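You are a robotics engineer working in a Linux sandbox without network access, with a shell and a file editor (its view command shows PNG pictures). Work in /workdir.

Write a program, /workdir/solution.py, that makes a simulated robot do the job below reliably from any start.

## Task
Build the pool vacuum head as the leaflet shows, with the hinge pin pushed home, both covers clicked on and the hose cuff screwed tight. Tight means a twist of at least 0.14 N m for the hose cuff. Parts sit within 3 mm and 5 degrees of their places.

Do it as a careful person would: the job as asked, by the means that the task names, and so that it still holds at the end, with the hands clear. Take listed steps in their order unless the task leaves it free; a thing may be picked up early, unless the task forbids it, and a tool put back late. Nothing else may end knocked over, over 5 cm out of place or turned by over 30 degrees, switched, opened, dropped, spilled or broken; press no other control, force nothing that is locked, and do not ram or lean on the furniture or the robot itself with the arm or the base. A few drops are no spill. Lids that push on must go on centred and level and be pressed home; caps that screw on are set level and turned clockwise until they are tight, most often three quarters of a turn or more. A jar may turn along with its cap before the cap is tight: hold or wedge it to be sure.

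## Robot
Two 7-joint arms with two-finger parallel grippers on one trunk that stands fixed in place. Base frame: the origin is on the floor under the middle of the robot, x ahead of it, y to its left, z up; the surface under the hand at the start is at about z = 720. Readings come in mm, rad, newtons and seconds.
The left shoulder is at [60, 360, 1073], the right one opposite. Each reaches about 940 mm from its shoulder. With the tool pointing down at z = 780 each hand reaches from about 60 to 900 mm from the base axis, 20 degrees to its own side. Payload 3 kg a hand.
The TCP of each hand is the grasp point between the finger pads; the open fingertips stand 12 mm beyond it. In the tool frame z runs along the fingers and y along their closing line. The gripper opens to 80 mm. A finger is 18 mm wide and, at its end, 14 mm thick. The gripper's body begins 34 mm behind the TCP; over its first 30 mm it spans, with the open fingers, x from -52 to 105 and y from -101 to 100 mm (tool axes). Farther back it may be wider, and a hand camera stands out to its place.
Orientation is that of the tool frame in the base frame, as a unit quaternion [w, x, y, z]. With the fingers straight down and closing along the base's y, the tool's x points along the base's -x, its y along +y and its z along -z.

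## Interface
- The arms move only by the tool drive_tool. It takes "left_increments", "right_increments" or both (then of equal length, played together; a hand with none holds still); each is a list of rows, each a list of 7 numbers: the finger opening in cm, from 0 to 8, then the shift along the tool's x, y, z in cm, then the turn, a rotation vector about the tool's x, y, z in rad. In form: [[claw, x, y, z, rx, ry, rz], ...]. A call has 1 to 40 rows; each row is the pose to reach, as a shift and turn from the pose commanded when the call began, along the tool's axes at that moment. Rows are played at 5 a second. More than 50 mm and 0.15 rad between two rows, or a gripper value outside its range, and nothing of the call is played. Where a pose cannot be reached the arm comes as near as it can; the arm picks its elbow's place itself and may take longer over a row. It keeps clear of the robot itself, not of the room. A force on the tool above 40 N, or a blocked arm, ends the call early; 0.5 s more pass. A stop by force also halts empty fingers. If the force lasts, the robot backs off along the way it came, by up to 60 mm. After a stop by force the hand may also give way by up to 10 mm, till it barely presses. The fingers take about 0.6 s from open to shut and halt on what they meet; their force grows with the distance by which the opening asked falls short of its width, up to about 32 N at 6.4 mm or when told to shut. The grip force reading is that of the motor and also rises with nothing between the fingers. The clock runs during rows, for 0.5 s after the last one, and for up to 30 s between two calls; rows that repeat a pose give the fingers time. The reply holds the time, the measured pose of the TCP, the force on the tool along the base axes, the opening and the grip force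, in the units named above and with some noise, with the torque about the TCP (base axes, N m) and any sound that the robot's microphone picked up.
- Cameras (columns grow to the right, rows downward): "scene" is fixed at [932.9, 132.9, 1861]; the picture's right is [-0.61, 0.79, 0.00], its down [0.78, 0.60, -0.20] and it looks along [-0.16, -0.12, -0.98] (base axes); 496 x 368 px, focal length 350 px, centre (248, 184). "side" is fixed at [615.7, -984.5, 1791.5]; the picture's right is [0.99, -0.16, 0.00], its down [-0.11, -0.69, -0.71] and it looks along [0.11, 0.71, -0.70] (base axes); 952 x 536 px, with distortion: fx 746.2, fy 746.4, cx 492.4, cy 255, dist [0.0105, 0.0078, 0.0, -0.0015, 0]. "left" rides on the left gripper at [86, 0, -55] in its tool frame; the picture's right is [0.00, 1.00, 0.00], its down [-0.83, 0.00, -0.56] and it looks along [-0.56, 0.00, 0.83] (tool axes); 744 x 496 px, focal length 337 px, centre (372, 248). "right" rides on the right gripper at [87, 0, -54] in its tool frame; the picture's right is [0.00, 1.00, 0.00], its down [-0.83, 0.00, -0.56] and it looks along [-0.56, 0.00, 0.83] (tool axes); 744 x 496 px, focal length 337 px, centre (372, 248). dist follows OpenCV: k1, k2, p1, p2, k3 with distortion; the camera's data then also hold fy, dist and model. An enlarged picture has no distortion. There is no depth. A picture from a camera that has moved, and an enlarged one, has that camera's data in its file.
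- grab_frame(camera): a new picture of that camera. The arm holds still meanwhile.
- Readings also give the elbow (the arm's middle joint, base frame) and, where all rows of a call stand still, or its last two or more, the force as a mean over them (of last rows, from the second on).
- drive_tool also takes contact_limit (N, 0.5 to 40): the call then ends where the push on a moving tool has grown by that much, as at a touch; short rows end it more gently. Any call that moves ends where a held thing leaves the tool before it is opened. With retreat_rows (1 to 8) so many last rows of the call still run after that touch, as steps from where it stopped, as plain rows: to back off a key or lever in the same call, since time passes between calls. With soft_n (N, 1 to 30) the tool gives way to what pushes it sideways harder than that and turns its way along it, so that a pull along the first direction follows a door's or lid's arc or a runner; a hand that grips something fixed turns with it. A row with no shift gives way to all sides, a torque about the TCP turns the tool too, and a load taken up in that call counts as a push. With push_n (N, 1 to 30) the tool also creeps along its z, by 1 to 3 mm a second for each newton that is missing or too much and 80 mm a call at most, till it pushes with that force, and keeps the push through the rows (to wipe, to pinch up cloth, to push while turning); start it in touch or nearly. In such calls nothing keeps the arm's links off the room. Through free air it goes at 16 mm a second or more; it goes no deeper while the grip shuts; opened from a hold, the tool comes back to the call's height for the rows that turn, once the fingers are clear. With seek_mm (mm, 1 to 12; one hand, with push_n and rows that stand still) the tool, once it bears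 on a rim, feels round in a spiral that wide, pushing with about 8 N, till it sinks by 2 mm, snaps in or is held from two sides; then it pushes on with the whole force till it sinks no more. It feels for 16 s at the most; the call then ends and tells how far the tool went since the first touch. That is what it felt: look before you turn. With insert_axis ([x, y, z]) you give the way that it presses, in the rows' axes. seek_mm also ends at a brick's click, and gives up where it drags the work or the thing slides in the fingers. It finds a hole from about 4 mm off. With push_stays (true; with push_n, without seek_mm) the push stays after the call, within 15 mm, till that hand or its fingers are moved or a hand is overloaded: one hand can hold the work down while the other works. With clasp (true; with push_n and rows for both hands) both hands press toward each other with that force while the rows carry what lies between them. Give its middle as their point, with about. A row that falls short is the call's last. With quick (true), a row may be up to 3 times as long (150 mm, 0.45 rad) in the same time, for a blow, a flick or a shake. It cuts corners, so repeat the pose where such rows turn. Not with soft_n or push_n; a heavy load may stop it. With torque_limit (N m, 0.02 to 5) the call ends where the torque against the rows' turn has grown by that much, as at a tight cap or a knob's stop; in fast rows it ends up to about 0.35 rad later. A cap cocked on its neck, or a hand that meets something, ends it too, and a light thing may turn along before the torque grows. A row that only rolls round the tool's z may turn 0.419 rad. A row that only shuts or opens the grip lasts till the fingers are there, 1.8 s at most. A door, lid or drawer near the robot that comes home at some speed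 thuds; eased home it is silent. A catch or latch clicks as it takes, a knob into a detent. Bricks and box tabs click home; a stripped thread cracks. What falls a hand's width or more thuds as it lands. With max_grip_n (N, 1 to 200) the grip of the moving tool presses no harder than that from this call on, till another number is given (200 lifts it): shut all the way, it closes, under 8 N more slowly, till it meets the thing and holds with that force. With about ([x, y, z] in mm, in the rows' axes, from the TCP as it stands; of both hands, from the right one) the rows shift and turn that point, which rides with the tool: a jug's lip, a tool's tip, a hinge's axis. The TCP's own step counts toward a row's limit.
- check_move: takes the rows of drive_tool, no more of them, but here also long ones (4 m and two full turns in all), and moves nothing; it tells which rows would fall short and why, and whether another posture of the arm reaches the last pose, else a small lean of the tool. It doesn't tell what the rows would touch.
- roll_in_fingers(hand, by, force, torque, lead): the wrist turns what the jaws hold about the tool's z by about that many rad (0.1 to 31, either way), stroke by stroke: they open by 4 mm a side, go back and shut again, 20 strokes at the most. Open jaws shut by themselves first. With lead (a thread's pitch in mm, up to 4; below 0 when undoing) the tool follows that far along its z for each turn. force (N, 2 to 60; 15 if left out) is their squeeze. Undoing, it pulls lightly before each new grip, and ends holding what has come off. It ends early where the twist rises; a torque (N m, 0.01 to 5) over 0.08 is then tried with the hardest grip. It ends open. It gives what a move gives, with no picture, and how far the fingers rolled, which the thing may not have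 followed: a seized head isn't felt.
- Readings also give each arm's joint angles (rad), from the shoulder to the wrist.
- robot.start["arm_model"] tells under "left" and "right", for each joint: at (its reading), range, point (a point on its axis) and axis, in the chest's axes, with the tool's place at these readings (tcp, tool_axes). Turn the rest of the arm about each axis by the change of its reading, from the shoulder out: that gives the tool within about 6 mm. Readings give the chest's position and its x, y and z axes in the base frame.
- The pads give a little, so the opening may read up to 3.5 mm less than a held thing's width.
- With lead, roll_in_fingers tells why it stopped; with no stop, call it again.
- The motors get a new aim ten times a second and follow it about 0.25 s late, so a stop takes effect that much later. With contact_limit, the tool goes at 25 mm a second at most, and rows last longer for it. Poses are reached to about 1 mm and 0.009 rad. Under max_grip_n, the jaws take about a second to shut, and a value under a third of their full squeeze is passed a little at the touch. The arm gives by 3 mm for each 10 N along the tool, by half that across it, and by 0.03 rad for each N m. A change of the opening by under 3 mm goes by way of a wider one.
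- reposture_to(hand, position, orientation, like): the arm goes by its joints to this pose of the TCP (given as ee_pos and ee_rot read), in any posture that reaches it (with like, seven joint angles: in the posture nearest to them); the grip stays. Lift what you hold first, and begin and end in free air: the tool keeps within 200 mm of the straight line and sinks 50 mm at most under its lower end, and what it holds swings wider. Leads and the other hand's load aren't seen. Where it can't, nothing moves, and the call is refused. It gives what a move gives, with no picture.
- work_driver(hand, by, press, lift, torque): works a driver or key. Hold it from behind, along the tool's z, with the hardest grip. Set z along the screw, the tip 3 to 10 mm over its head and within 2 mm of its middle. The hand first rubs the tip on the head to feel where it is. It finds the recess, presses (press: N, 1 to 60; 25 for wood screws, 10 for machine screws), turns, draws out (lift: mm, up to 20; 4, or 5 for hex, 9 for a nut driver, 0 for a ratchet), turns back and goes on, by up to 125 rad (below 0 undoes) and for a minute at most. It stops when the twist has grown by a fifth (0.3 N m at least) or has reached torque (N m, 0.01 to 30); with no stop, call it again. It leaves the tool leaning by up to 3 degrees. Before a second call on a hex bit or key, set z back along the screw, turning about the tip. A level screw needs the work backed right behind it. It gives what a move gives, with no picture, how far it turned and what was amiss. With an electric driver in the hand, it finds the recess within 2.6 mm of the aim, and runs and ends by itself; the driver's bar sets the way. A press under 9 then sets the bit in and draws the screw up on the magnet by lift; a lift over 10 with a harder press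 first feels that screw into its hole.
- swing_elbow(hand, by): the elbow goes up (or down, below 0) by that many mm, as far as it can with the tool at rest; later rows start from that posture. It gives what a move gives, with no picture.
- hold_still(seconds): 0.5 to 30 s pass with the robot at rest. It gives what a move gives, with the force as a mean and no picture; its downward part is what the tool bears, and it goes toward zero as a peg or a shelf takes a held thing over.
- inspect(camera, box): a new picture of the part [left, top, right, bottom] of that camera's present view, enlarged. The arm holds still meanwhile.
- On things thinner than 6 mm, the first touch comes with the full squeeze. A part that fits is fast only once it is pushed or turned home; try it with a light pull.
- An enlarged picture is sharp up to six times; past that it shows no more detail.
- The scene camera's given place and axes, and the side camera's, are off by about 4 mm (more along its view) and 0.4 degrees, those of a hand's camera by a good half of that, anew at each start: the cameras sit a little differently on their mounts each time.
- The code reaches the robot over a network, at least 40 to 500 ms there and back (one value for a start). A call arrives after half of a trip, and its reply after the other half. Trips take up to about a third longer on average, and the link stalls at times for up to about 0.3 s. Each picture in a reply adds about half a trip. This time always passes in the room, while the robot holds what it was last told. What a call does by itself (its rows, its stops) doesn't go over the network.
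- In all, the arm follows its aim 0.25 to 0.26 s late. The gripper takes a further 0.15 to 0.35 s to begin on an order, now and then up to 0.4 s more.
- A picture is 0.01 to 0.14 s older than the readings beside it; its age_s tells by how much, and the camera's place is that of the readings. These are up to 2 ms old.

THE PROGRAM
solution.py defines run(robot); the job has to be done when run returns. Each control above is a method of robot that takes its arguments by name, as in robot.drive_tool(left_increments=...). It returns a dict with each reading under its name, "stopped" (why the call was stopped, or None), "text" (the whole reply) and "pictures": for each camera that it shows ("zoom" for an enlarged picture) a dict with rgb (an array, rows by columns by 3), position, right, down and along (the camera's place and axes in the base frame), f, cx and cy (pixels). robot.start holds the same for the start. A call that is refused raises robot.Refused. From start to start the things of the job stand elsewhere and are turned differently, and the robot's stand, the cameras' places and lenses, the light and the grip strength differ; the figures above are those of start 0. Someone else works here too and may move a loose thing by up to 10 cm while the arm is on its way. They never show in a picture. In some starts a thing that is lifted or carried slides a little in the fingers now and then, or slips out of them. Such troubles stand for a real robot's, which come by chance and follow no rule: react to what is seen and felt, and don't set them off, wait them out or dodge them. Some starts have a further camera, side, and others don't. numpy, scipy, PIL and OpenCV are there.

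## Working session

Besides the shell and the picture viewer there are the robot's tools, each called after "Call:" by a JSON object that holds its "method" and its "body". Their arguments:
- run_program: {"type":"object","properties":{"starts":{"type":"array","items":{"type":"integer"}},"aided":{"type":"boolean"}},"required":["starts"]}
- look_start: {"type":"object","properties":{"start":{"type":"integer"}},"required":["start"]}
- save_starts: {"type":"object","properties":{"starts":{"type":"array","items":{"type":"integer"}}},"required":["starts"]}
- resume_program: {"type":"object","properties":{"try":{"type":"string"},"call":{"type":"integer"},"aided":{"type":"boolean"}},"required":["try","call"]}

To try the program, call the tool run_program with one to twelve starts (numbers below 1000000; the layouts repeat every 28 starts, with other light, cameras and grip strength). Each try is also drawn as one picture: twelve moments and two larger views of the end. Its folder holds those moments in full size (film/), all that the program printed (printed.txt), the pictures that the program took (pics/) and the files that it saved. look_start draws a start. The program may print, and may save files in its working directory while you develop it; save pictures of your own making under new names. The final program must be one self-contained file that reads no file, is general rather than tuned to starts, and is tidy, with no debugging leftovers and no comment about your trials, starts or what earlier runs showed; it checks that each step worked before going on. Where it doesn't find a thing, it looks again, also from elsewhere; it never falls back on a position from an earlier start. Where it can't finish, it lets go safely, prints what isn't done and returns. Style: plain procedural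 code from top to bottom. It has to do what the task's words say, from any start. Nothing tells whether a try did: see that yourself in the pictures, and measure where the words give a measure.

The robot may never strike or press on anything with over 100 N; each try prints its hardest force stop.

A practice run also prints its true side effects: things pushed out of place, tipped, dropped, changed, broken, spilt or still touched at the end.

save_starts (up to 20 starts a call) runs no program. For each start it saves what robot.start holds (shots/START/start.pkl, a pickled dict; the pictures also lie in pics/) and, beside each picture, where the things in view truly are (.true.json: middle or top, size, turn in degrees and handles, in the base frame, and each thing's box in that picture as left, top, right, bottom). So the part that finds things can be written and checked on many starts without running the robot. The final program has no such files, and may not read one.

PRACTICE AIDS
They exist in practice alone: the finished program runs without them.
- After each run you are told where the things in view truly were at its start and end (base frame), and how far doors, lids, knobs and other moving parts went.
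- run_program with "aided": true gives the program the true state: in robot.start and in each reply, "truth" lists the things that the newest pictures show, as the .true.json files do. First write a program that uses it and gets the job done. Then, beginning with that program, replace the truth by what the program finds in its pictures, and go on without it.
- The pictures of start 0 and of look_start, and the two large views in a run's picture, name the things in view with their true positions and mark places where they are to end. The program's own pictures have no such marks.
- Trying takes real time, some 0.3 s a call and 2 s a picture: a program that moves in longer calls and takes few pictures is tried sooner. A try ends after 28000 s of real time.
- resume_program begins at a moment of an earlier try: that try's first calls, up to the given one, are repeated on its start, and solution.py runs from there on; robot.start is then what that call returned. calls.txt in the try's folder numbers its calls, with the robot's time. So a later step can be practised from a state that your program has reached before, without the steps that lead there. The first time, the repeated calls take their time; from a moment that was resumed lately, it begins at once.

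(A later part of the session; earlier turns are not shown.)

```bash
cd /workdir; cat src/c_move.py src/d_find.py
```

```text
# ---------------------------------------------------------------- Moving

ROW_UNITS = np.array([0.1, 0.1, 0.1, *np.radians([1, 1, 1])])
CLEAR_HEIGHT = 75
GIVE = 0.3   # mm by which the arm yields to a newton along the tool


def from_shoulder(job, hand, points):
    return points - job['chest'] - (60, 360 * SIDE[hand], 0)


def wrist_roll(job, hand, poses):
    """The tool's heading, and how far that is from the middle of the wrist's range."""
    way = from_shoulder(job, hand, poses[..., :3, 3])
    heading = np.degrees(np.arctan2(-poses[..., 1, 0] - poses[..., 0, 1], poses[..., 1, 1] - poses[..., 0, 0]))
    middle = np.degrees(np.arctan2(way[..., 1], way[..., 0])) - 45 * SIDE[hand]
    roll = (heading - middle + 180) % 360 - 180
    return middle + roll, roll


def strain(job, hand, poses):
    """How awkward each tool pose is for the arm; infinite where it is out of reach."""
    way = from_shoulder(job, hand, poses[..., :3, 3] - 207 * poses[..., :3, 2])
    outward = np.sum(unit(way[..., :2]) * poses[..., :2, 2], -1)
    along = np.sum(way * poses[..., :3, 2], -1)
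    stretch = np.hypot(along, np.sqrt(np.maximum(np.sum(way ** 2, -1) - along ** 2, 0)) - 88)
    lean = np.degrees(np.arccos(np.clip(-poses[..., 2, 2], -1, 1)))
    roll = abs(wrist_roll(job, hand, poses)[1])
    cost = (lean / 20) ** 2 + (roll / 90) ** 2 + (np.maximum(stretch - 680, 0) / 15) ** 2
    return np.where((stretch > 708) | (lean > 55) | (outward > 0.68) | (roll > 150), np.inf, cost)


def glide(job, hand, start, end, step=40):
    """The poses on a straight way from start to end, turning the way round that the wrist can."""
    ends = []
    for pose in (start, end):
        heading = wrist_roll(job, hand, pose)[0]
        lean = Rotation.from_matrix(pose[:3, :3] @ DOWN @ turn(Z, -heading)).as_rotvec(degrees=True)
        ends.append(np.r_[pose[:3, 3], lean, heading])
    change = ends[1] - ends[0]
    count = int(max(np.linalg.norm(change[:3]) / step, (np.linalg.norm(change[3:6]) + abs(change[6])) / 7)) + 1
    return [frame(at[:3], turn(at[3:6]) @ turn(Z, at[6]) @ DOWN) for at in np.linspace(*ends, count + 1)[1:]]


def rows_for(job, hand, poses):
    rows = [[job['gap'][hand] / 10, *(offset(job['aim'][hand], pose) * ROW_UNITS)] for pose in poses]
    return {hand + '_increments': np.round(rows, 5).tolist()}


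def drive(job, hand, poses, **options):
    """Plays the poses, and keeps track of the pose that the arm aims at. Tells whether it got to the end."""
    for first in range(0, len(poses), 24):
        some = glide(job, hand, job['aim'][hand], poses[first], 48) + poses[first + 1:first + 24]
        job['reading'] = job['robot'].drive_tool(**rows_for(job, hand, some), **options)
        job['tool'][hand] = tool_pose(job['reading'], hand)
        missed = offset(some[-1], job['tool'][hand])
        settled = first + 24 >= len(poses)
        stopped = job['reading']['stopped'] or 'out of reach' in job['reading']['text']
        trust = 1 if stopped or 'push_n' in options or np.linalg.norm(missed[:3]) > 2.5 and settled else 0.5
        job['aim'][hand] = nudged(some[-1], trust * missed)
        if 'push_n' in options:
            job['aim'][hand] = raised(job['aim'][hand], -GIVE * job['reading'][hand + '_force'][2])
        if stopped:
            return False
    return True


def move(job, hand, goal, step=40, **options):
    return drive(job, hand, glide(job, hand, job['aim'][hand], goal, step) + [goal] * 2, **options)


def lifted_clear(job, hand, pose):
    """The pose, raised till the hand and what it holds are above everything on the table."""
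    corners = [hand_shape(80)['corners']]
    corners += [carry(thing['place'], SHAPES[thing['kind']]['corners']) for thing in job['things'] if thing['on'] == hand]
    points = carry(pose, np.vstack(corners))
    return raised(pose, max(0, job['table'] + CLEAR_HEIGHT - points[:, 2].min(), 5 - headroom(points, job['table']).min()))


def way_over(job, hand, start, goal):
    """The poses that lead up, over everything on the table, and down to the goal."""
    corners = [start, *(lifted_clear(job, hand, pose) for pose in [start, *glide(job, hand, start, goal, 35)]), goal]
    return [pose for a, b in zip(corners, corners[1:]) if apart(a, b).max() > 0.01
            for pose in glide(job, hand, a, b, 45)] + [goal] * 2


def travel(job, hand, goal):
    return drive(job, hand, way_over(job, hand, job['aim'][hand], goal))


def park(job, hand):
    rest = frame((450, 420 * SIDE[hand], job['table'] + 280), DOWN)
    if apart(job['aim'][hand], rest).max() > 20:
        travel(job, hand, rest)


def make_room(job, hand):
    park(job, 'left' if hand == 'right' else 'right')


def set_fingers(job, hand, gap):
    """Opens or shuts the fingers, and gives the gap that they come to."""
    job['gap'][hand] = min(gap, 80)
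    drive(job, hand, [job['aim'][hand]] * 4)
    return job['reading'][hand + '_finger_gap']


def view_of(job, hand, target, distance, heading=0, pitch=0):
    """The tool pose from which the camera sees the target, a little above the picture's middle."""
    rotation, mount = turn(Z, heading) @ turn(Y, -pitch) @ DOWN, job['mount'][hand]
    return frame(target - rotation @ carry(mount, distance * unit(np.array([0, -0.15, 1]))), rotation)


def look_round(job, target, distance):
    """Close pictures of a spot from up to three sides, by the hand on its side."""
    hand, pictures = 'left' if target[1] > 0 else 'right', []
    make_room(job, hand)
    for heading in (-70, 0, 70):
        views = [lifted_clear(job, hand, view_of(job, hand, target, distance + extra, heading - 30 * SIDE[hand], pitch))
                 for pitch, extra in ((0, 0), (20, 70))]
        views = [view for view in views if strain(job, hand, view) < np.inf]
        if views:
            travel(job, hand, views[0])
            pictures.append(take_picture(job, hand))
    return pictures


# ---------------------------------------------------------------- Keeping track of the parts
# A thing has a kind, is on the table, on the plate or in a hand, and has its place in the frame of that.

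COUNTS = {'plate': 1, **{kind: len(seats) for kind, seats in SEATS.items()}}
MATCH = 0.45
# How far off a part may be from where it is thought to be: shifts along, and turns about, three axes.
STEADY = [(2, 2, 0.3, 0.1, 0.1, 1), (6, 6, 0.5, 0.3, 0.3, 3)]
LYING = [(4, 4, 0.15, 0.2, 0.2, 5), (12, 12, 0.4, 0.6, 0.6, 15)]
ASKEW = [(4, 4, 2, 2, 2, 5), (10, 10, 6, 8, 8, 15)]
HELD = [(0.5, 0.8, 0.5, 0.5, 0.5, 0.7), (0.5, 0.8, 5, 0.5, 0.7, 0.7), (3, 0.8, 4, 1.5, 6, 1.5), (8, 1, 10, 4, 18, 4)]
SET_DOWN = {'handle': (2, 1, 1, 3, 2, 2), 'pin': (0.5, 3, 0.5, 0.5, 0.5, 0.5), 'wheel': (2, 1, 3, 3, 3, 3),
            'weight': (1.5, 1.5, 3, 6, 6, 3), 'cover': (1, 1, 3, 2, 2, 1), 'cuff': (1, 1, 2, 3, 3, 3)}
# Rounds of views that cover the table, as (hand, x, y, heading); later rounds look from elsewhere.
SURVEYS = [[('left', 640, 260, 0), ('right', 640, -260, 0)],
           [('left', 700, 380, -20), ('left', 600, 90, 0), ('right', 700, -360, 20), ('right', 600, -90, 0)],
           [('left', 660, 200, 70), ('left', 700, 250, -80), ('right', 660, -200, -70), ('right', 700, -250, 80)]]


class Unfinished(Exception):
    """The job cannot go on."""


def base_of(job, on):
    if on in SIDE:
        return job['tool'][on]
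    return pose_of(job, job['plate']) if on == 'plate' else np.eye(4)


def pose_of(job, thing):
    return base_of(job, thing['on']) @ thing['place']


def middle_of(job, thing):
    return carry(pose_of(job, thing), SHAPES[thing['kind']]['middle'])


def attach(job, thing, on, pose):
    thing.update(on=on, place=inverse(base_of(job, on)) @ pose)


def things_on(job, on):
    return [thing for thing in job['things'] if thing['on'] == on]


def one_of(job, kind):
    return next(thing for thing in job['things'] if thing['kind'] == kind)


def others_than(job, thing):
    return [(other['kind'], pose_of(job, other)) for other in job['things'] if other is not thing]


def forget(job, thing):
    job['things'] = [other for other in job['things'] if other is not thing]


def lacking(job):
    have = [thing['kind'] for thing in job['things']]
    return [kind for kind, count in COUNTS.items() if have.count(kind) < count]


def over_plate(job, point):
    return (abs(carry(inverse(pose_of(job, job['plate'])), point)[:2]) < (100, 160)).all()


def measure(job, pictures, thing, spreads, axes=LEVEL):
    """Corrects a thing's place by the pictures, and tells whether it is there.

    The spreads grow wider. A wider one has to match clearly better; the widest is tried only if no other matches.
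    """
    kind, start, others, needed = thing['kind'], pose_of(job, thing), others_than(job, thing), MATCH
    for spread in spreads:
        if needed == MATCH or needed < 0.9 and spread is not spreads[-1]:
            pose, share = fit_edges(pictures, kind, start, spread, others, axes)
            if share > needed and any(colour_share(picture, kind, pose, others) > 0.55 for picture in pictures):
                attach(job, thing, thing['on'], pose)
                needed = share + 0.1
    return needed > MATCH


def measure_resting(job, pictures, thing):
    kind = thing['kind']
    if thing['on'] == 'table':
        return measure(job, pictures, thing, ASKEW if kind == 'wheel' else LYING)
    spreads = np.outer((0.25, 1, 3), SET_DOWN[kind])[len(pictures) > 1:].tolist()
    return measure(job, pictures, thing, spreads, pose_of(job, job['plate'])[:3, :3])


def measure_held(job, picture, plan):
    """Measures a part in the fingers. One picture tells little of its distance, so that counts only after a slip."""
    thing = plan['thing']
    thing['place'] = plan['gripped']
    if not measure(job, [picture], thing, HELD, picture['tool'][:3, :3]):
        return False
    middle, was = (carry(place, SHAPES[thing['kind']]['middle']) for place in (thing['place'], plan['gripped']))
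    ray = unit(middle - job['mount'][picture['hand']][:3, 3])
    along = (middle - was) @ ray
    if abs(along) < 3 and np.linalg.norm(middle - was - along * ray) < 1.5:
        thing['place'] = frame(-0.85 * along * ray) @ thing['place']
    else:
        plan['gripped'] = thing['place']
    return True


def known_outlines(job, picture):
    """The pixels that the known parts, other than the plate, account for."""
    known = np.zeros(picture['size'][::-1], np.uint8)
    for kind, pose in others_than(job, job['plate']):
        known |= outline(picture, SHAPES[kind], pose)
    return known > 0


def find_plate(job, pictures):
    """Looks for the plate, with whatever sits on it."""
    plate, found = job['plate'], []
    kinds = {'plate'} | {thing['kind'] for thing in things_on(job, 'plate')}
    for picture in pictures:
        mask = np.any([picture['sure'][kind] for kind in kinds], axis=0) & picture['area']
        for match, pose in guess_poses(picture, 'plate', mask, job['table']):
            plate['place'] = pose
            pose, share = fit_edges([picture], 'plate', pose, LYING[0], others_than(job, plate))
            found.append((match + share, pose))
    score, pose = max(found, key=lambda sighting: sighting[0], default=(0, plate['place']))
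    plate['place'] = pose
    if score > 1.25:
        job['things'].append(plate)


def find_level(job, pictures):
    """Looks for the lacking parts where they lie level on the table. Gives those that it finds."""
    found, added = [], []
    for picture, kind in product(pictures, lacking(job)):
        mask = picture['sure'][kind] & picture['area'] & ~known_outlines(job, picture)
        for match, pose in guess_poses(picture, kind, mask, job['table'] + 5 * (kind == 'wheel')):
            pose, share = fit_edges([picture], kind, pose, (ASKEW if kind == 'wheel' else LYING)[0], others_than(job, None))
            found.append((match + share, {'kind': kind, 'on': 'table', 'place': pose}, picture))
    for score, thing, picture in sorted(found, key=lambda sighting: -sighting[0]):
        drawn = outline(picture, SHAPES[thing['kind']], thing['place']) > 0
        if score > 1.25 and thing['kind'] in lacking(job) and known_outlines(job, picture)[drawn].mean() < 0.45:
            job['things'].append(thing)
            added.append(thing)
    return added


def votes_for(job, pictures, kind):
    """For each pixel: 1 where it has the part's colour, -1 where it has not, and 0 where other things are in the way."""
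    votes = []
    for picture in pictures:
        known = cv2.dilate(known_outlines(job, picture).astype(np.uint8), np.ones((5, 5))) > 0
        vote = np.where(picture['sure'][kind], 1.0, -1.0) * (picture['open area'] & ~known)
        votes.append(np.pad(vote[1:-1, 1:-1], 1).astype(np.float32))
    return votes


def find_tumbled(job, kind, spot, guesses=()):
    """Looks closely at a spot for a part that lies any way up, or on other things."""
    pictures, others = look_round(job, spot, 150 + 1.5 * SHAPES[kind]['radius']), others_than(job, None)
    if not pictures:
        return
    votes, found = votes_for(job, pictures, kind), []
    for pose in [*guesses, *tumbled_poses(pictures, votes, kind, spot, job['table'])]:
        for spread in ((4, 4, 4, 8, 8, 8), (2, 2, 2, 4, 4, 4)):
            pose, share = fit_edges(pictures, kind, pose, spread, others)
        lowest = headroom(carry(pose, SHAPES[kind]['corners']), job['table']).min()
        if -3 < lowest < (70 if over_plate(job, pose[:3, 3]) else 25):
            found.append((share, support(pictures, votes, carry(pose, SHAPES[kind]['skin'][:300])), pose))
    share, backing, pose = max(found, key=lambda sighting: sighting[0] + sighting[1] / 2, default=(0, 0, None))
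    if share > MATCH + 0.05 and backing > 0.15:
        thing = {'kind': kind}
        attach(job, thing, 'plate' if over_plate(job, carry(pose, SHAPES[kind]['middle'])) else 'table', pose)
        job['things'].append(thing)


def find_again(job, thing):
    forget(job, thing)
    find_tumbled(job, thing['kind'], middle_of(job, thing), [pose_of(job, thing)])


def covered(job, thing):
    return thing['kind'] in ('wheel', 'weight') and any(
        other['kind'] == 'cover' and np.linalg.norm(middle_of(job, other) - middle_of(job, thing)) < 65
        for other in job['things'])


def inspect(job):
    """Measures the plate and the parts on it from several sides, and forgets what is not there."""
    pictures = look_round(job, middle_of(job, job['plate']), 250)
    if not measure(job, pictures, job['plate'], STEADY):
        forget(job, job['plate'])
        return
    for thing in things_on(job, 'plate'):
        if not (covered(job, thing) or measure_resting(job, pictures, thing)):
            forget(job, thing)


def take_round(job, views):
    pictures = []
    for hand, x, y, heading in views:
        if abs(y) < 230 or abs(job['aim']['left' if hand == 'right' else 'right'][1, 3]) < 230:
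            make_room(job, hand)
        travel(job, hand, frame((x, y, job['table'] + 290), turn(Z, heading) @ DOWN))
        pictures.append(take_picture(job, hand))
    return pictures


def survey(job):
    """Checks that the plate and all parts are where they were, and searches for those that are not."""
    first_time, pictures = not job['things'], []
    for views in SURVEYS:
        fresh = take_round(job, views)
        for thing in () if pictures else things_on(job, 'table'):
            if not any(measure(job, [picture], thing, LYING[:1]) for picture in fresh):
                forget(job, thing)
        pictures += fresh
        if 'plate' in lacking(job):
            find_plate(job, fresh)
        if 'plate' in lacking(job):
            continue
        for thing in find_level(job, fresh):
            if not first_time:
                find_again(job, thing)
        for kind in () if first_time and views is SURVEYS[0] else lacking(job):
            for spot in likely_spots(pictures, votes_for(job, pictures, kind), job['table'], SHAPES[kind]['radius'] + 20):
                if kind in lacking(job):
                    find_tumbled(job, kind, spot)
        if not lacking(job):
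            break
    if 'plate' not in lacking(job) and things_on(job, 'plate'):
        inspect(job)


def find_all(job):
    for _ in range(3):
        if lacking(job):
            survey(job)
    if lacking(job):
        raise Unfinished('cannot find the ' + ' and the '.join(lacking(job)))


def calibrate(job, hand):
    """Measures how the camera really sits on the hand, and the table's height, from views round the plate."""
    plate, pictures = job['plate'], []
    make_room(job, hand)
    target = carry(plate['place'], (0, 40 * SIDE[hand], 20))
    for heading, pitch, distance in ((0, 0, 260), (0, 25, 240), (70, 0, 220), (0, -20, 200), (-70, 0, 220)):
        travel(job, hand, view_of(job, hand, target, distance, heading - 30 * SIDE[hand], pitch))
        pictures.append(take_picture(job, hand))
    for spread in ((3, 3, 3, 0.1, 0.1, 1), (1, 1, 3, 0.1, 0.1, 0.3)):
        pose, share = fit_edges(pictures, 'plate', plate['place'], spread, others_than(job, plate),
                                mount_spread=(2, 2, 3, 0.3, 0.3, 0.3))
    if share < 0.5:
        return False
    for thing in job['things']:
        thing['place'] = raised(thing['place'], pose[2, 3] - job['table'])
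    plate['place'], job['table'] = pose, pose[2, 3]
    job['mount'][hand] = inverse(pictures[0]['tool']) @ pictures[0]['camera']
    return True
```

```bash
cd /workdir; cat src/e_plan.py
```

```text
# ---------------------------------------------------------------- Choosing hand and grip

PICK_ROOM, RELEASE_ROOM = 14, 7
FRONT = 555   # the table's near edge
HOME = np.array([660, -10, 0])   # x, y and heading at which both hands reach all of the plate


def cloud_of(parts):
    return np.vstack([np.zeros((0, 3))] + [carry(pose, np.vstack([SHAPES[kind]['skin'], SHAPES[kind]['points']]))
                                           for kind, pose in parts])


def clearance(tool, gap, cloud):
    """How near the hand comes to any of the points."""
    shape = hand_shape(round(gap))
    local = carry(inverse(tool), cloud)
    local = local[(abs(local[:, :2]) < 115).all(1) & (local[:, 2] < 22)]
    return min((local @ planes[:, :3].T + planes[:, 3]).max(1).min(initial=10) for planes in shape['planes'])


def crowding(job, tool, gap, cloud, own):
    """How close the hand comes, on its way down, to the table and the cloud. It must not touch its own part either."""
    room = headroom(carry(tool, hand_shape(round(gap))['corners']), job['table']).min()
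    for height in (0, 12, 28, 50):
        if room > 1.5:
            room = min(room, clearance(raised(tool, height), gap, cloud))
        if room <= 1.5 or clearance(raised(tool, height), gap, own) < 1:
            return np.inf
    return max(0, 8 - room) ** 2 / 8


def plan_move(job, thing, goal, choices, whim=0):
    """The easiest way to take a part to the goal: the hand, the grip, and the part's twin at either end.

    A part at the edge of reach may be picked a little askew; the fingers turn it straight as they shut.
    The whim adds chance to the costs, so that a way that has failed is not chosen again and again.
    """
    kind, ends = thing['kind'], (pose_of(job, thing), goal)
    centre = inverse(ends[0]) @ centre_frame(kind, ends[0], LEVEL)
    turns = np.vstack([centre @ spin(Z, skew) @ inverse(centre) @ TWINS[kind] for skew in (0, -12, 12)])
    holds = turns @ np.array([tool for _, tool, _ in choices])[:, None]
    cloud = cloud_of(job['rest'] + [(other['kind'], pose_of(job, other)) for other in job['things']
                                    if other is not thing and other['on'] != kind])
    own = cloud_of([(kind, np.eye(4))] + [(other['kind'], other['place']) for other in things_on(job, kind)])
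    costs = np.array([[strain(job, hand, end @ holds) for end in ends] for hand in SIDE])
    costs[..., len(TWINS[kind]):] += np.array([10, np.inf])[:, None, None]
    for k, end in enumerate(ends):
        heights = (end @ holds)[..., 2, :] @ np.c_[hand_shape(0)['corners'], np.ones(len(hand_shape(0)['corners']))].T
        costs[:, k, heights.min(-1) < job['table'] + 1.5] = np.inf
    fixed = [cost for cost, _, _ in choices] + job['chance'].uniform(0, whim, (2, len(choices)))
    checked = np.zeros(costs.shape[1:], bool)
    for _ in range(600):
        totals = costs.min(3).sum(1) + fixed
        arm, grip = np.unravel_index(totals.argmin(), totals.shape)
        if totals[arm, grip] == np.inf:
            break
        twin, (_, tool, width) = costs[arm, :, grip].argmin(1), choices[grip]
        if checked[(0, 1), grip, twin].all():
            return {'hand': list(SIDE)[arm], 'thing': thing, 'grip': tool, 'width': width, 'goal': goal,
                    'cost': totals[arm, grip], 'pick': turns[twin[0]], 'put': turns[twin[1]]}
        if clearance(tool, width + RELEASE_ROOM, own) < 1:
            costs[:, :, grip] = np.inf
        for end, room in enumerate((PICK_ROOM, RELEASE_ROOM)):
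            if not checked[end, grip, twin[end]]:
                checked[end, grip, twin[end]] = True
                costs[:, end, grip, twin[end]] += crowding(job, ends[end] @ holds[grip, twin[end]], width + room,
                                                           cloud, carry(ends[end], own))
    return None


def on_table(job, x, y, heading):
    return frame((x, y, job['table']), turn(Z, heading))


def stance(pose):
    return np.array([*pose[:2, 3], np.degrees(np.arctan2(pose[1, 0], pose[0, 0]))])


def room_beside(plate, points):
    return (abs(carry(inverse(plate), points)[:, :2]) - (90, 150)).max(1).min(initial=99)


def loose_parts(job):
    return [thing for thing in things_on(job, 'table') if thing is not job['plate']]


def plate_path(job):
    """Small steps, clear of the loose parts and the wheels' rest, that take the plate as near to home as it gets."""
    obstacles = job['rest'] + [(thing['kind'], thing['place']) for thing in loose_parts(job)]
    corners = np.vstack([carry(pose, SHAPES[kind]['corners']) for kind, pose in obstacles])
    origin = stance(pose_of(job, job['plate']))

    def place(cell):
        return on_table(job, *(origin + np.multiply(cell, (5, 5, 2))))

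    @lru_cache(None)
    def room(cell):
        return room_beside(place(cell), corners)

    def cost(cell):
        away = np.linalg.norm((origin + np.multiply(cell, (5, 5, 2)) - HOME) * (1, 1, 2))
        overhang = FRONT - carry(place(cell), rectangle(-90, 90, -150, 150, 0))[:, 0].min()
        return away + 2 * max(0, 45 - room(cell)) + 30 * max(0, 30 - room(cell)) + 3 * max(0, overhang)

    paths, frontier = {(0, 0, 0): [place((0, 0, 0))]}, [(0, 0, 0)]
    for _ in range(1500):
        if not frontier or cost(frontier[0]) < 4.1:
            break
        cell = frontier.pop(0)
        for step in product((-1, 0, 1), repeat=3):
            near = tuple(np.add(cell, step))
            if near not in paths and room(near) >= min(14, room(cell)):
                paths[near] = paths[cell] + [place(near)]
                insort(frontier, near, key=cost)
    return paths[min(paths, key=cost)]


def free_place(job, thing, rotation, near):
    """A pose on the table close to a given spot, with room for the part and out of the plate's way."""
    kind = thing['kind']
    taken = KDTree(cloud_of(others_than(job, thing) + job['rest'] + [('plate', on_table(job, *HOME))])[:, :2])
    spots = np.array(list(product(range(630, 840, 15), range(-380, 461, 15), [0])))
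    lying = resting(kind, rotation, np.zeros(2), job['table'] + 1)
    poses = np.array([frame(spot) for spot in spots]) @ lying
    points = spots[:, None, :2] + carry(lying, SHAPES[kind]['skin'][:80])[:, :2]
    room = np.minimum(taken.query(points, distance_upper_bound=50)[0], points[..., 0] - FRONT).min(1)
    costs = np.linalg.norm(spots[:, :2] - near[:2], axis=1) + 20 * np.maximum(40 - room, 0)
    if thing['on'] in SIDE:
        costs += 10 * np.minimum(strain(job, thing['on'], poses @ inverse(thing['place'])), 100)
    return poses[costs.argmin()]


def righted(kind, rotation, share):
    """The rotation, tilted by a share of the way to how the part stands when it is built in."""
    ups = TWINS[kind][:, 2, :3] @ rotation.T
    up = ups[ups[:, 2].argmax()]
    return turn(unit(np.cross(up, Z) + 1e-6 * X), share * np.degrees(np.arccos(min(up[2], 1)))) @ rotation


def plan_aside(job, thing, whim):
    """A way to take a part to a free spot, turning it as nearly upright as one grip allows."""
    kind, near = thing['kind'], np.array([680, np.clip(middle_of(job, thing)[1], -260, 260)])
    for share in (1, 0.8, 0.62, 0.45, 0.3, 0):
        rotation = righted(kind, pose_of(job, thing)[:3, :3], share)
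        goals = [free_place(job, thing, turn(Z, yaw) @ rotation, near) for yaw in (0, 90, 180, 270)]
        plans = [plan for goal in goals if (plan := plan_move(job, thing, goal, GRIPS[kind] + SPARE_GRIPS[kind], whim))]
        if plans:
            return min(plans, key=lambda plan: plan['cost'])
    return None
```

```bash
cd /workdir; cat src/f_do.py; cat /tmp/ed1.py; cat dev/mk.sh dev/wrap.py dev/brief.sh dev/env.py
```

```text
# ---------------------------------------------------------------- Picking and placing

def over(job, thing, grip):
    """The tool's pose over a part, with the fingertips just above it."""
    tool = pose_of(job, thing) @ grip
    top = carry(pose_of(job, thing), SHAPES[thing['kind']]['corners'])[:, 2].max()
    return raised(tool, top + 22 - tool[2, 3])


def holding(job, plan):
    return -5 < job['reading'][plan['hand'] + '_finger_gap'] - plan['width'] < 4


def let_go(job, hand, gap):
    """Opens the fingers and draws them straight up."""
    for thing in things_on(job, hand):
        attach(job, thing, 'table', pose_of(job, thing))
    set_fingers(job, hand, gap)
    move(job, hand, raised(job['aim'][hand], 45), 15)


def locate(job, hand, thing):
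    """Takes a picture and measures a resting part in it, and the plate if it is on that."""
    pictures = [take_picture(job, hand)]
    return ((thing['on'] == 'table' or measure(job, pictures, job['plate'], STEADY))
            and measure_resting(job, pictures, thing))


def grasp(job, plan):
    """Looks at a part from two heights, comes down on it and shuts the fingers. Tells whether they hold it."""
    hand, thing, grip = plan['hand'], plan['thing'], plan['pick'] @ plan['grip']
    make_room(job, hand)
    job['gap'][hand] = min(plan['width'] + PICK_ROOM, 80)
    travel(job, hand, raised(over(job, thing, grip), 70))
    for _ in range(2):
        if not (locate(job, hand, thing) and move(job, hand, over(job, thing, grip))):
            return False
    plan['origin'] = pose_of(job, thing) @ plan['pick']
    if move(job, hand, pose_of(job, thing) @ grip, contact_limit=5):
        set_fingers(job, hand, 0)
        if holding(job, plan):
            slack = offset(job['tool'][hand], plan['origin'] @ plan['grip']) * (1, 0, 1, 0, 1, 0)
            plan['gripped'] = nudged(np.eye(4), slack) @ inverse(plan['grip'])
            thing.update(on=hand, place=plan['gripped'])
            return True
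    let_go(job, hand, plan['width'] + PICK_ROOM)
    if thing is not job['plate']:
        find_again(job, thing)
    return False


def lift(job, plan):
    """Lifts the held part a little, and tells whether it comes free."""
    hand, start = plan['hand'], job['aim'][plan['hand']]
    if move(job, hand, raised(start, 16), 8) and job['reading'][hand + '_mean force'][2] > -3:
        return holding(job, plan)
    if holding(job, plan):
        move(job, hand, start, contact_limit=8)
    return False


def lower(job, hand):
    """Lowers what the hand holds till it rests on something."""
    for thing in things_on(job, hand):
        lowest = carry(pose_of(job, thing), SHAPES[thing['kind']]['corners'])[:, 2].min()
        move(job, hand, raised(job['aim'][hand], job['table'] - 2 - lowest), contact_limit=4)


def set_down(job, plan, goal):
    """Lowers the held part onto the table and looks at how it lies. One that is stuck or lost is just let go."""
    hand, thing = plan['hand'], plan['thing']
    if holding(job, plan) and lift(job, plan):
        travel(job, hand, raised(goal @ inverse(thing['place']), 25))
        if holding(job, plan):
            lower(job, hand)
    held = holding(job, plan)
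    let_go(job, hand, plan['width'] + PICK_ROOM)
    if held:
        find_again(job, thing)
    else:
        forget(job, thing)


def shift_plate(job, press_pin=False):
    """Slides the plate, held by its hinge, toward home. Tells whether it did.

    With the pin in, that grip presses it home, and the fingers' gap shows that it is.
    """
    plate, path = job['plate'], plate_path(job)
    pinned = any(thing['kind'] == 'pin' and started_in(job, thing, SEATS['pin'][0]) for thing in job['things'])
    plan = (len(path) > 3 or press_pin) and plan_move(job, plate, path[-1], GRIPS['pinned plate' if pinned else 'plate'])
    if not plan:
        return False
    if pinned:
        plan['pick'] = frame(-seat_error(job, one_of(job, 'pin'), SEATS['pin'][0])[0] / 2 * Y) @ plan['pick']
    if not grasp(job, plan):
        forget(job, plate)
        return True
    hand, path = plan['hand'], plate_path(job)
    if pinned and job['reading'][hand + '_finger_gap'] < plan['width'] + 1:
        one_of(job, 'pin').update(on='plate', place=frame(SEATS['pin'][0]), pressed=True)
    drive(job, hand, [raised(pose @ plan['grip'], 3) for pose in path] + [path[-1] @ plan['grip']] * 3, contact_limit=12)
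    let_go(job, hand, plan['width'] + PICK_ROOM)
    plate['place'] = on_table(job, *stance(plate['place']))
    if not measure(job, [take_picture(job, hand)], plate, STEADY):
        forget(job, plate)
    return True


def make_way(job, thing, whim):
    """For want of a way to the seat: shifts the plate, or else sets aside what keeps it from home, or the part."""
    if not shift_plate(job):
        blocking = [other for other in loose_parts(job)
                    if room_beside(on_table(job, *HOME), carry(other['place'], SHAPES[other['kind']]['corners'])) < 30]
        plan = next((plan for other in blocking + [thing] if (plan := plan_aside(job, other, whim))), None)
        if plan and grasp(job, plan):
            set_down(job, plan, plan['goal'] @ plan['put'])
        else:
            survey(job)


# ---------------------------------------------------------------- Seating the parts

MISSES = 0.7 * np.array([(0, 0, 0), (0, 0, 0), (1, 1, 1), (-1, -1, -1), (1, -1, -1), (-1, 1, 1)])   # aims to try in turn


def seat_error(job, thing, seat):
    """How far a part is short of its seat, on the whole and at its worst corner, and how far beside its way in."""
    kind = thing['kind']
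    alike = inverse(pose_of(job, job['plate'])) @ pose_of(job, thing) @ TWINS[kind]
    place = untwisted(kind, alike[np.einsum('kii->k', alike).argmax()], np.eye(4))
    points, way = np.vstack([SHAPES[kind]['middle'], SHAPES[kind]['corners']]), unit(ENTRY[kind])
    shifts = carry(place, points) - points - seat
    beside = np.linalg.norm(np.cross(shifts[0], way)) if apart(place, np.eye(4))[1] < 15 else np.inf
    return shifts[0] @ way, (shifts @ way).max(), beside


def sits_in(job, thing, seat):
    short, proud, beside = seat_error(job, thing, seat)
    return -10 < short < 2.8 and proud < 4.2 and beside < 3 and (thing['kind'] not in PRESSED or 'pressed' in thing)


def started_in(job, thing, seat):
    """Whether a pin or cover has begun its way in, so that it only needs a push."""
    short, _, beside = seat_error(job, thing, seat)
    return thing['kind'] in PRESSED and -3 < short < np.linalg.norm(ENTRY[thing['kind']]) - 6 and beside < 3.5


def tool_for(job, plan, seat, shift):
    return pose_of(job, job['plate']) @ frame(seat + shift) @ plan['put'] @ inverse(plan['thing']['place'])


def measure_both(job, plan):
    """Measures the plate and the held part in one picture, and tells whether both are there."""
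    if not holding(job, plan):
        return False
    picture = take_picture(job, plan['hand'])
    if not measure(job, [picture], job['plate'], STEADY):
        forget(job, job['plate'])
        return False
    return measure_held(job, picture, plan)


def line_up(job, plan, seat):
    """Brings the held part to where its way into the seat begins. Tells whether it got there."""
    hand, entry = plan['hand'], ENTRY[plan['thing']['kind']]
    for _ in range(4):
        if not measure_both(job, plan):
            return False
        goal = tool_for(job, plan, seat, entry)
        near = (apart(job['tool'][hand], goal) < (2.5, 2)).all()
        if not move(job, hand, goal, contact_limit=4):
            return False
        if near:
            break
    return True


def push_in(job, plan, seat):
    """Moves the held part along its way into the seat. Tells whether it went far enough to be let go."""
    hand, thing = plan['hand'], plan['thing']
    kind = thing['kind']
    extra, force, slack = PRESS[kind]
    way, release = pose_of(job, job['plate'])[:3, :3] @ unit(ENTRY[kind]), np.linalg.norm(RELEASE[kind])
    for stage in (20, release - extra) if kind == 'pin' else (release - extra,):
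        goal = frame(min(0, stage - seat_error(job, thing, seat)[0]) * way) @ job['aim'][hand]
        free = move(job, hand, goal, 2.5, contact_limit=force)
        if kind == 'cover' and ('snap' in job['reading']['text'] or not free and plan['pushes']):
            thing['pressed'] = True
        if not measure_both(job, plan) or seat_error(job, thing, seat)[0] > release + slack + 1:
            return False
    return True


def put_in(job, plan, seat):
    """Takes the held part to its seat and pushes it in. Tells whether it may be let go there."""
    hand, kind = plan['hand'], plan['thing']['kind']
    plan['pushes'] = started_in(job, plan['thing'], seat)
    if plan['pushes']:
        return push_in(job, plan, seat)
    if not (lift(job, plan) and travel(job, hand, tool_for(job, plan, seat, ENTRY[kind] + 20 * Z))):
        return False
    for miss in MISSES:
        if not line_up(job, plan, seat + np.cross(unit(ENTRY[kind]), miss)):
            return False
        start = job['aim'][hand]
        if push_in(job, plan, seat):
            return True
        move(job, hand, start, 10)
    return False


def leave(job, plan, seat):
    """Lets go of the part in its seat, and looks at how it lies."""
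    hand, thing = plan['hand'], plan['thing']
    let_go(job, hand, plan['width'] + RELEASE_ROOM)
    attach(job, thing, 'plate', raised(pose_of(job, thing), -np.linalg.norm(RELEASE[thing['kind']])))
    job['gap'][hand] = 70
    move(job, hand, raised(job['aim'][hand], 5))
    if not (locate(job, hand, thing) and (sits_in(job, thing, seat) or started_in(job, thing, seat))):
        inspect(job)


def give_up(job, plan):
    """Returns the held part to the table, near where it came from, and looks everything over."""
    thing = plan['thing']
    if holding(job, plan) and lacking(job) and lift(job, plan):
        survey(job)
    here = carry(plan['origin'], SHAPES[thing['kind']]['middle'])
    set_down(job, plan, free_place(job, thing, plan['origin'][:3, :3], here))
    survey(job)


def install(job, kind, seat, whim):
    """One attempt to get a part of this kind into the seat. Parts that lie astray on the plate go first."""
    spare = [thing for thing in job['things']
             if thing['kind'] == kind and not any(sits_in(job, thing, other) for other in SEATS[kind])]
    spare = ([thing for thing in spare if started_in(job, thing, seat)]
             or [thing for thing in spare if thing['on'] == 'plate'] or spare)
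    if kind == 'pin' and started_in(job, spare[0], seat) and seat_error(job, spare[0], seat)[0] < 9.5:
        if shift_plate(job, press_pin=True):
            return
    goal = pose_of(job, job['plate']) @ frame(seat + RELEASE[kind])
    plans = [plan for thing in spare if (plan := plan_move(job, thing, goal, GRIPS[kind], whim))]
    plan = min(plans, key=lambda plan: plan['cost'], default=None)
    if not plan:
        make_way(job, spare[0], whim)
    elif not grasp(job, plan):
        survey(job)
    elif put_in(job, plan, seat):
        leave(job, plan, seat)
    else:
        give_up(job, plan)


def empty_seats(job):
    return [(kind, seat) for kind, seats in SEATS.items() for seat in seats
            if not any(thing['kind'] == kind and sits_in(job, thing, seat) for thing in job['things'])]


def assemble(job, last_kind):
    """Fills the seats in the leaflet's order, up to those of this kind."""
    kinds, attempts = list(SEATS)[:list(SEATS).index(last_kind) + 1], []
    find_all(job)
    while steps := [step for step in empty_seats(job) if step[0] in kinds]:
        if attempts.count(steps[0]) > 11:
            raise Unfinished(f'the {steps[0][0]} does not go into its seat')
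        install(job, *steps[0], 3 * attempts.count(steps[0]))
        attempts.append(steps[0])
        find_all(job)


# ---------------------------------------------------------------- Screwing

def cuff_grip(job, hand, roll):
    """The tool upright on the cuff, at this roll from the middle of the wrist's range."""
    spot = carry(pose_of(job, job['plate']), SEATS['cuff'][0] + 41 * Z)
    heading, present = wrist_roll(job, hand, frame(spot, DOWN))
    return frame(spot, turn(Z, heading - present + roll) @ DOWN)


def screw_stroke(job, hand):
    """Turns the gripped cuff clockwise and gives the twist at the end.

    The arm backs off where the twist stops it, so the rest of the way goes in small steps.
    """
    start = job['aim'][hand]
    if not drive(job, hand, [start @ spin(Z, 10 * k) for k in range(1, 23)], push_n=6, torque_limit=0.2):
        for _ in range(14):
            drive(job, hand, [job['aim'][hand] @ spin(Z, 3)] * 3, push_n=6)
            if job['reading'][hand + '_wrist_torque'][2] > 0.33:
                break
    return job['reading'][hand + '_wrist_torque'][2]


def screw_tight(job):
    """Screws the cuff on, stroke by stroke. Tells whether the twist shows it tight."""
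    hand, tight = min(SIDE, key=lambda hand: strain(job, hand, cuff_grip(job, hand, 0))), False
    if strain(job, hand, cuff_grip(job, hand, 0)) > 1 and shift_plate(job):
        return False
    make_room(job, hand)
    job['gap'][hand] = 50
    travel(job, hand, raised(cuff_grip(job, hand, 115), 40))
    for _ in range(8):
        if not (measure(job, [take_picture(job, hand)], job['plate'], STEADY)
                and move(job, hand, cuff_grip(job, hand, 115), contact_limit=5)
                and 33 < set_fingers(job, hand, 0) < 42):
            break
        tight = screw_stroke(job, hand) > 0.28
        set_fingers(job, hand, 50)
        if tight:
            break
        move(job, hand, cuff_grip(job, hand, 115))
    let_go(job, hand, 50)
    one_of(job, 'cuff')['place'] = frame(SEATS['cuff'][0] - (THREAD if tight else THREAD / 2) * Z)
    return tight


# ---------------------------------------------------------------- The job

def begin(robot):
    start = robot.start
    tools = {hand: tool_pose(start, hand) for hand in SIDE}
    mounts = {hand: inverse(tools[hand]) @ listed_camera(start['pictures'][hand]) for hand in SIDE}
    return {'robot': robot, 'reading': start, 'chest': np.array(start['chest position']), 'table': 720.0,
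            'tool': tools, 'aim': dict(tools), 'gap': dict.fromkeys(SIDE, 80), 'listed mount': mounts,
            'mount': dict(mounts), 'wood': {}, 'plate': {'kind': 'plate', 'on': 'table', 'place': np.eye(4)},
            'things': [], 'rest': [], 'chance': np.random.default_rng(0)}


def build(job):
    find_all(job)
    job['rest'] = [('rest', on_table(job, *stance(pose))) for kind, pose in others_than(job, None) if kind == 'wheel']
    for _ in range(3):
        shift_plate(job)
        if not lacking(job):
            break
        find_all(job)
    for hand in SIDE:
        if not any(calibrate(job, hand) or survey(job) for _ in range(3)):
            raise Unfinished('cannot measure the plate')
    assemble(job, 'weight')
    inspect(job)
    tight = False
    for _ in range(6):
        assemble(job, 'cuff')
        tight = tight or screw_tight(job)
        inspect(job)
        if not lacking(job) and not empty_seats(job):
            tight = tight and seat_error(job, one_of(job, 'cuff'), SEATS['cuff'][0])[0] < -THREAD / 2
            if tight:
                return
    raise Unfinished('the last look does not show every part in its seat' if tight else 'the cuff is not tight')


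def run(robot):
    job = begin(robot)
    try:
        build(job)
    except (Unfinished, robot.Refused) as reason:
        print('Not done:', reason)
        for hand in SIDE:
            if job['gap'][hand] == 0:
                lower(job, hand)
                let_go(job, hand, job['reading'][hand + '_finger_gap'] + PICK_ROOM)
    for hand in SIDE:
        park(job, hand)
import re
def sub(f, old, new, count=1):
    s = open('/workdir/src/' + f).read()
    assert s.count(old) >= 1, (f, old)
    assert count != 1 or s.count(old) == 1, (f, old, s.count(old))
    open('/workdir/src/' + f, 'w').write(s.replace(old, new))
def cut(f, start, end, new):
    s = open('/workdir/src/' + f).read()
    i = s.index(start); j = s.index(end, i + 1) if end else len(s)
    open('/workdir/src/' + f, 'w').write(s[:i] + new + s[j:])
cd /workdir; (cat src/[a-y]_*.py; echo; echo "$1"; cat dev/wrap.py) > solution.py; python -c "import ast;ast.parse(open('solution.py').read())"


# ================================================================ development wrapper
import pickle as _pk, time as _time, traceback as _tb
np.set_printoptions(suppress=True, precision=1, linewidth=200)
_KIND = {'vacuum head plate':'plate','pole handle':'handle','hinge pin':'pin','vacuum head wheel':'wheel','ballast weight':'weight','wheel cover':'cover','hose cuff':'cuff'}
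_S = {'n': 0, 'calls': 0, 'depth': 0, 'truth': None, 'log': open('log.txt', 'w'), 't0': _time.time()}
def _log(*a):
    print('  ' * _S['depth'] + ' '.join(str(x) for x in a), file=_S['log'], flush=True)
class _Robot:
    def __init__(s, r): s.r = r; s.start = r.start; s.Refused = r.Refused
    def __getattr__(s, name):
        def call(**kw):
            _S['calls'] += 1
            rep = getattr(s.r, name)(**kw)
            if name == 'grab_frame':
                _S['shot'] = rep['pictures'][kw['camera']]; _S['truth'] = rep.get('truth'); _S['n'] += 1
            elif name == 'drive_tool':
                h = 'left' if 'left_increments' in kw else 'right'
                extra = [l for l in rep['text'].split('\n') if not l.startswith(('stopped', 'stops so', 'left_', 'right_', 'chest', 'time_s', 'right joints', 'left joints'))]
                _log('c%d t%.0f' % (_S['calls'], rep['time_s']), h[0], len(kw[h + '_increments']), rep[h + '_ee_pos'], 'gap', rep[h + '_finger_gap'], 'F', rep[h + '_force'], 'Tz', rep[h + '_wrist_torque'][2],
                     {k: v for k, v in kw.items() if 'incr' not in k} or '', 'STOP ' + rep['stopped'].split(':')[-1][:40] if rep['stopped'] else '', extra or '')
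            return rep
        return call
def _trace(name, show=lambda *a, **k: '', out=lambda r: r):
    f = globals()[name]
    def g(*a, **k):
        _log('>', name, show(*a, **k)); _S['depth'] += 1
        try: r = f(*a, **k)
        finally: _S['depth'] -= 1
        _log('<', name, out(r)); return r
    globals()[name] = g
_tp = take_picture
def take_picture(job, hand):
    p = _tp(job, hand); p['n'] = _S['n']; p['truth'] = _S['truth']
    shot = {k: v for k, v in _S['shot'].items() if k != 'rgb'}
    cv2.imwrite('p%03d.png' % p['n'], _S['shot']['rgb'][..., ::-1])
    state = {k: v for k, v in job.items() if k not in ('robot', 'reading')}
    state['reading'] = {k: v for k, v in job['reading'].items() if k not in ('pictures', 'truth', 'arm_model')}
    _pk.dump({'hand': hand, 'shot': shot, 'job': state, 'truth': _S['truth'], 'call': _S['calls']}, open('p%03d.pkl' % p['n'], 'wb'))
    return p
_fe = fit_edges
_S['tries'] = []
def fit_edges(pictures, kind, pose, spread, others, *a, **k):
    r = _fe(pictures, kind, pose, spread, others, *a, **k); _S['fit'] = r; _S['tries'].append(r); _S['pics'] = pictures
    return r
def _truth_error(pic, kind, pose):
    if not pic.get('truth'): return ''
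    c = SHAPES[kind]['middle'] if kind != 'plate' else np.array([0, 0, 29.])
    d = [carry(pose, c) - t['centre'] for t in pic['truth'] if _KIND.get(t['name']) == kind]
    return 'true_err %s' % min(d, key=np.linalg.norm) if d else 'no truth'
_me = measure
_fits = []
def measure(job, pictures, thing, spread, *a, **k):
    before = pose_of(job, thing); others = others_than(job, thing); kind = thing['kind']; _S['tries'] = []
    ok = _me(job, pictures, thing, spread, *a, **k); pose = pose_of(job, thing) if ok else _S['fit'][0]
    col = max(colour_share(p, kind, pose, others) for p in pictures)
    _fits.append({'n': [p['n'] for p in pictures], 'kind': kind, 'before': before, 'pose': pose, 'spread': spread, 'others': others, 'args': a, 'on': thing['on'], 'ok': ok})
    _log('p%s' % [p['n'] for p in pictures], kind, thing['on'], 'OK' if ok else 'FAIL', 'share', '/'.join('%.2f%s' % (r[1], '*' * np.allclose(r[0], pose)) for r in _S['tries']), 'col %.2f' % col, 'moved', offset(before, pose),
         ('place %s' % offset(np.eye(4), thing['place'])[:3]) if thing['on'] == 'plate' else '', _truth_error(pictures[0], kind, pose))
    return ok
_ft = find_tumbled
def find_tumbled(job, kind, spot, guesses=()):
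    n = len(job['things']); _S['tries'] = []; others = others_than(job, None); t0 = _time.time()
    _log('> find_tumbled', kind, spot); _S['depth'] += 1
    try: _ft(job, kind, spot, guesses)
    finally: _S['depth'] -= 1
    ok = len(job['things']) > n; tries = _S['tries'][1::2]
    if tries:
        pose = pose_of(job, job['things'][-1]) if ok else max(tries, key=lambda r: r[1])[0]
        _fits.append({'n': [p['n'] for p in _S['pics']], 'kind': kind, 'before': pose, 'pose': pose, 'others': others, 'on': 'tumbled', 'ok': ok})
        _log('< find_tumbled', ok, [p['n'] for p in _S['pics']], '/'.join('%.2f%s' % (r[1], '*' * np.allclose(r[0], pose)) for r in tries), offset(np.eye(4), pose), _truth_error(_S['pics'][0], kind, pose), '%.0fs' % (_time.time() - t0))
def _things(job): return 'lacking %s ' % lacking(job) + ' '.join('%s%s' % (t['kind'], middle_of(job, t).round().astype(int)) for t in things_on(job, 'table'))
def _plan(p): return p and '%s cost %.1f grip %s' % (p['hand'], p['cost'], offset(frame(rotation=DOWN), p['grip']))
_trace('survey', out=lambda r: _things(_S['job']))
_trace('calibrate', lambda job, hand: hand, lambda r: (r, round(_S['fit'][1], 2), _S['job']['table'], [offset(_S['job']['listed mount'][h], _S['job']['mount'][h]).round(2).tolist() for h in SIDE]))
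_gr = grasp
def grasp(job, plan):
    _log('plan', plan['thing']['kind'], middle_of(job, plan['thing']), _plan(plan)); return _gr(job, plan)
_trace('install', lambda job, kind, seat, whim: (kind, seat, whim, 'real %.0f s' % (_time.time() - _S['t0'])))
for _n in ('shift_plate', 'grasp', 'line_up', 'push_in', 'put_in', 'give_up', 'set_down', 'make_way', 'leave', 'screw_tight', 'inspect', 'find_plate'):
    if _n in globals(): _trace(_n)
_be = begin
def begin(robot):
    _S['job'] = _be(robot); return _S['job']
_run = run
def run(robot):
    try: _run(_Robot(robot))
    except Exception: _log(_tb.format_exc()); raise
    finally:
        _pk.dump(_fits, open('fits.pkl', 'wb'))
        print('pictures', _S['n'], 'calls', _S['calls'], 'real', round(_time.time() - _S['t0']), 'failed fits', sum(not f['ok'] for f in _fits), {k: open('log.txt').read().count(v) for k, v in dict(drops='left the tool', surveys='> survey', inspects='> inspect', installs='> install', aside='> make_way', pushes='> push_in', giveup='> give_up', short='out of reach', tumbled='> find_tumbled').items()})

# injected drops, for testing the recovery only
import os as _os
_DROP = globals().get('_DROP', {})
_rng = np.random.default_rng()
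def _drop(job, plan, shift):
    hand = plan['hand']; a = job['aim'][hand]; _log('INJECT drop', plan['thing']['kind'], shift)
    job['gap'][hand] = min(80, plan['width'] + 25)
    drive(job, hand, [a] * 2 + [frame(shift * k / 3) @ a for k in (1, 2, 3)] + [frame(shift) @ a] * 2); move(job, hand, raised(job['aim'][hand], 40)); set_fingers(job, hand, 0)
_lu = line_up
def line_up(job, plan, seat):
    k = plan['thing']['kind']
    if 'plate' in _DROP.get(k, ()):
        _DROP[k].remove('plate'); hand = plan['hand']
        move(job, hand, frame([*_rng.normal(size=2) * 15, 10]) @ job['aim'][hand]); _drop(job, plan, np.r_[_rng.normal(size=2) * 10, 10]); return False
    return _lu(job, plan, seat)
_li = lift
def lift(job, plan):
    ok = _li(job, plan); k = plan['thing']['kind']
    if ok and 'table' in _DROP.get(k, ()):
        _DROP[k].remove('table'); hand = plan['hand']
        move(job, hand, raised(job['aim'][hand], _rng.uniform(10, 45)) @ spin(unit(_rng.normal(size=3)), 12)); _drop(job, plan, np.r_[_rng.normal(size=2) * 25, 20]); return False
    return ok
# brief.sh RUN: the unusual lines of a log
grep -v "^ *c[0-9]" /workdir/runs/$1/log.txt | grep -v " OK share\|True$\|^ *> \(line_up\|push_in\|put_in\|grasp\|leave\|find_plate\|set_down\|shift_plate\)\|None$\|FAIL share 0.00\|^ *plan \|calibrate" | cut -c1-${2:-170}
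import pickle,time,json,sys,glob,os
from PIL import Image
SRC=''.join(open(f).read() for f in sorted(glob.glob('/workdir/src/[a-y]_*.py')))
exec(compile(SRC,'/tmp/all_src.py','exec')); open('/tmp/all_src.py','w').write(SRC)
exec(open('/workdir/dev/truthlib.py').read())
np.set_printoptions(suppress=True,precision=2,linewidth=200)
def given(shot): return frame(shot['position'],Rotation.from_matrix(np.c_[shot['right'],shot['down'],shot['along']]).as_matrix())
class Fake:
    def __init__(s,start): s.start=start
    def grab_frame(s,camera): return {'pictures':{camera:s.shot}}
def replay(job,hand,shot,read):
    job['robot'].shot=shot; job['reading']=read; p=take_picture(job,hand); p['rgb']=shot['rgb']; return p
def draw(pic,things,scale=2,colors=None):
    im=cv2.resize(np.ascontiguousarray(pic['rgb']),None,fx=scale,fy=scale,interpolation=cv2.INTER_CUBIC)
    for i,t in enumerate(things):
        pts,_=visible_edges(pic,t['kind'],t['pose'],t.get('others',[]))
        c=t.get('c',(0,255,0))
        for u,v in ((project(pic,carry(t['pose'],pts))+0.5)*scale-0.5): cv2.circle(im,(int(u*8+.5),int(v*8+.5)),6,c,-1,cv2.LINE_AA,3)
        if 'label' in t and len(pts):
            u,v=project(pic,carry(t['pose'],SHAPES[t['kind']]['middle']))*scale; cv2.putText(im,t['label'],(int(u),int(v)),0,.45,(255,255,0),1,cv2.LINE_AA)
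    return im
def err(kind,pose,truths):
    best=None
    m=SHAPES[kind]['middle']
    for k,T in truths:
        if k!=kind: continue
        d=carry(pose,m)-carry(T,m)
        if kind in AXES: a=np.degrees(np.arccos(min(1,abs((pose[:3,:3]@AXES[kind])@(T[:3,:3]@AXES[kind])))))
        else: a=min(apart(pose@t,T)[1] for t in TWINS[kind])
        if best is None or np.linalg.norm(d)<np.linalg.norm(best[0]): best=(d,a)
    return best
def load_pic(run,n):
    d=pickle.load(open(f'{run}/p{n:03d}.pkl','rb')); job=d['job']; job['robot']=Fake(None)
    shot=dict(d['shot'],rgb=cv2.imread(f'{run}/p{n:03d}.png')[...,::-1].copy())
    pic=replay(job,d['hand'],shot,job['reading']); pic['truth']=d['truth']; pic['call']=d['call']
    return job,pic
def fits(run): return pickle.load(open(f'{run}/fits.pkl','rb'))
```

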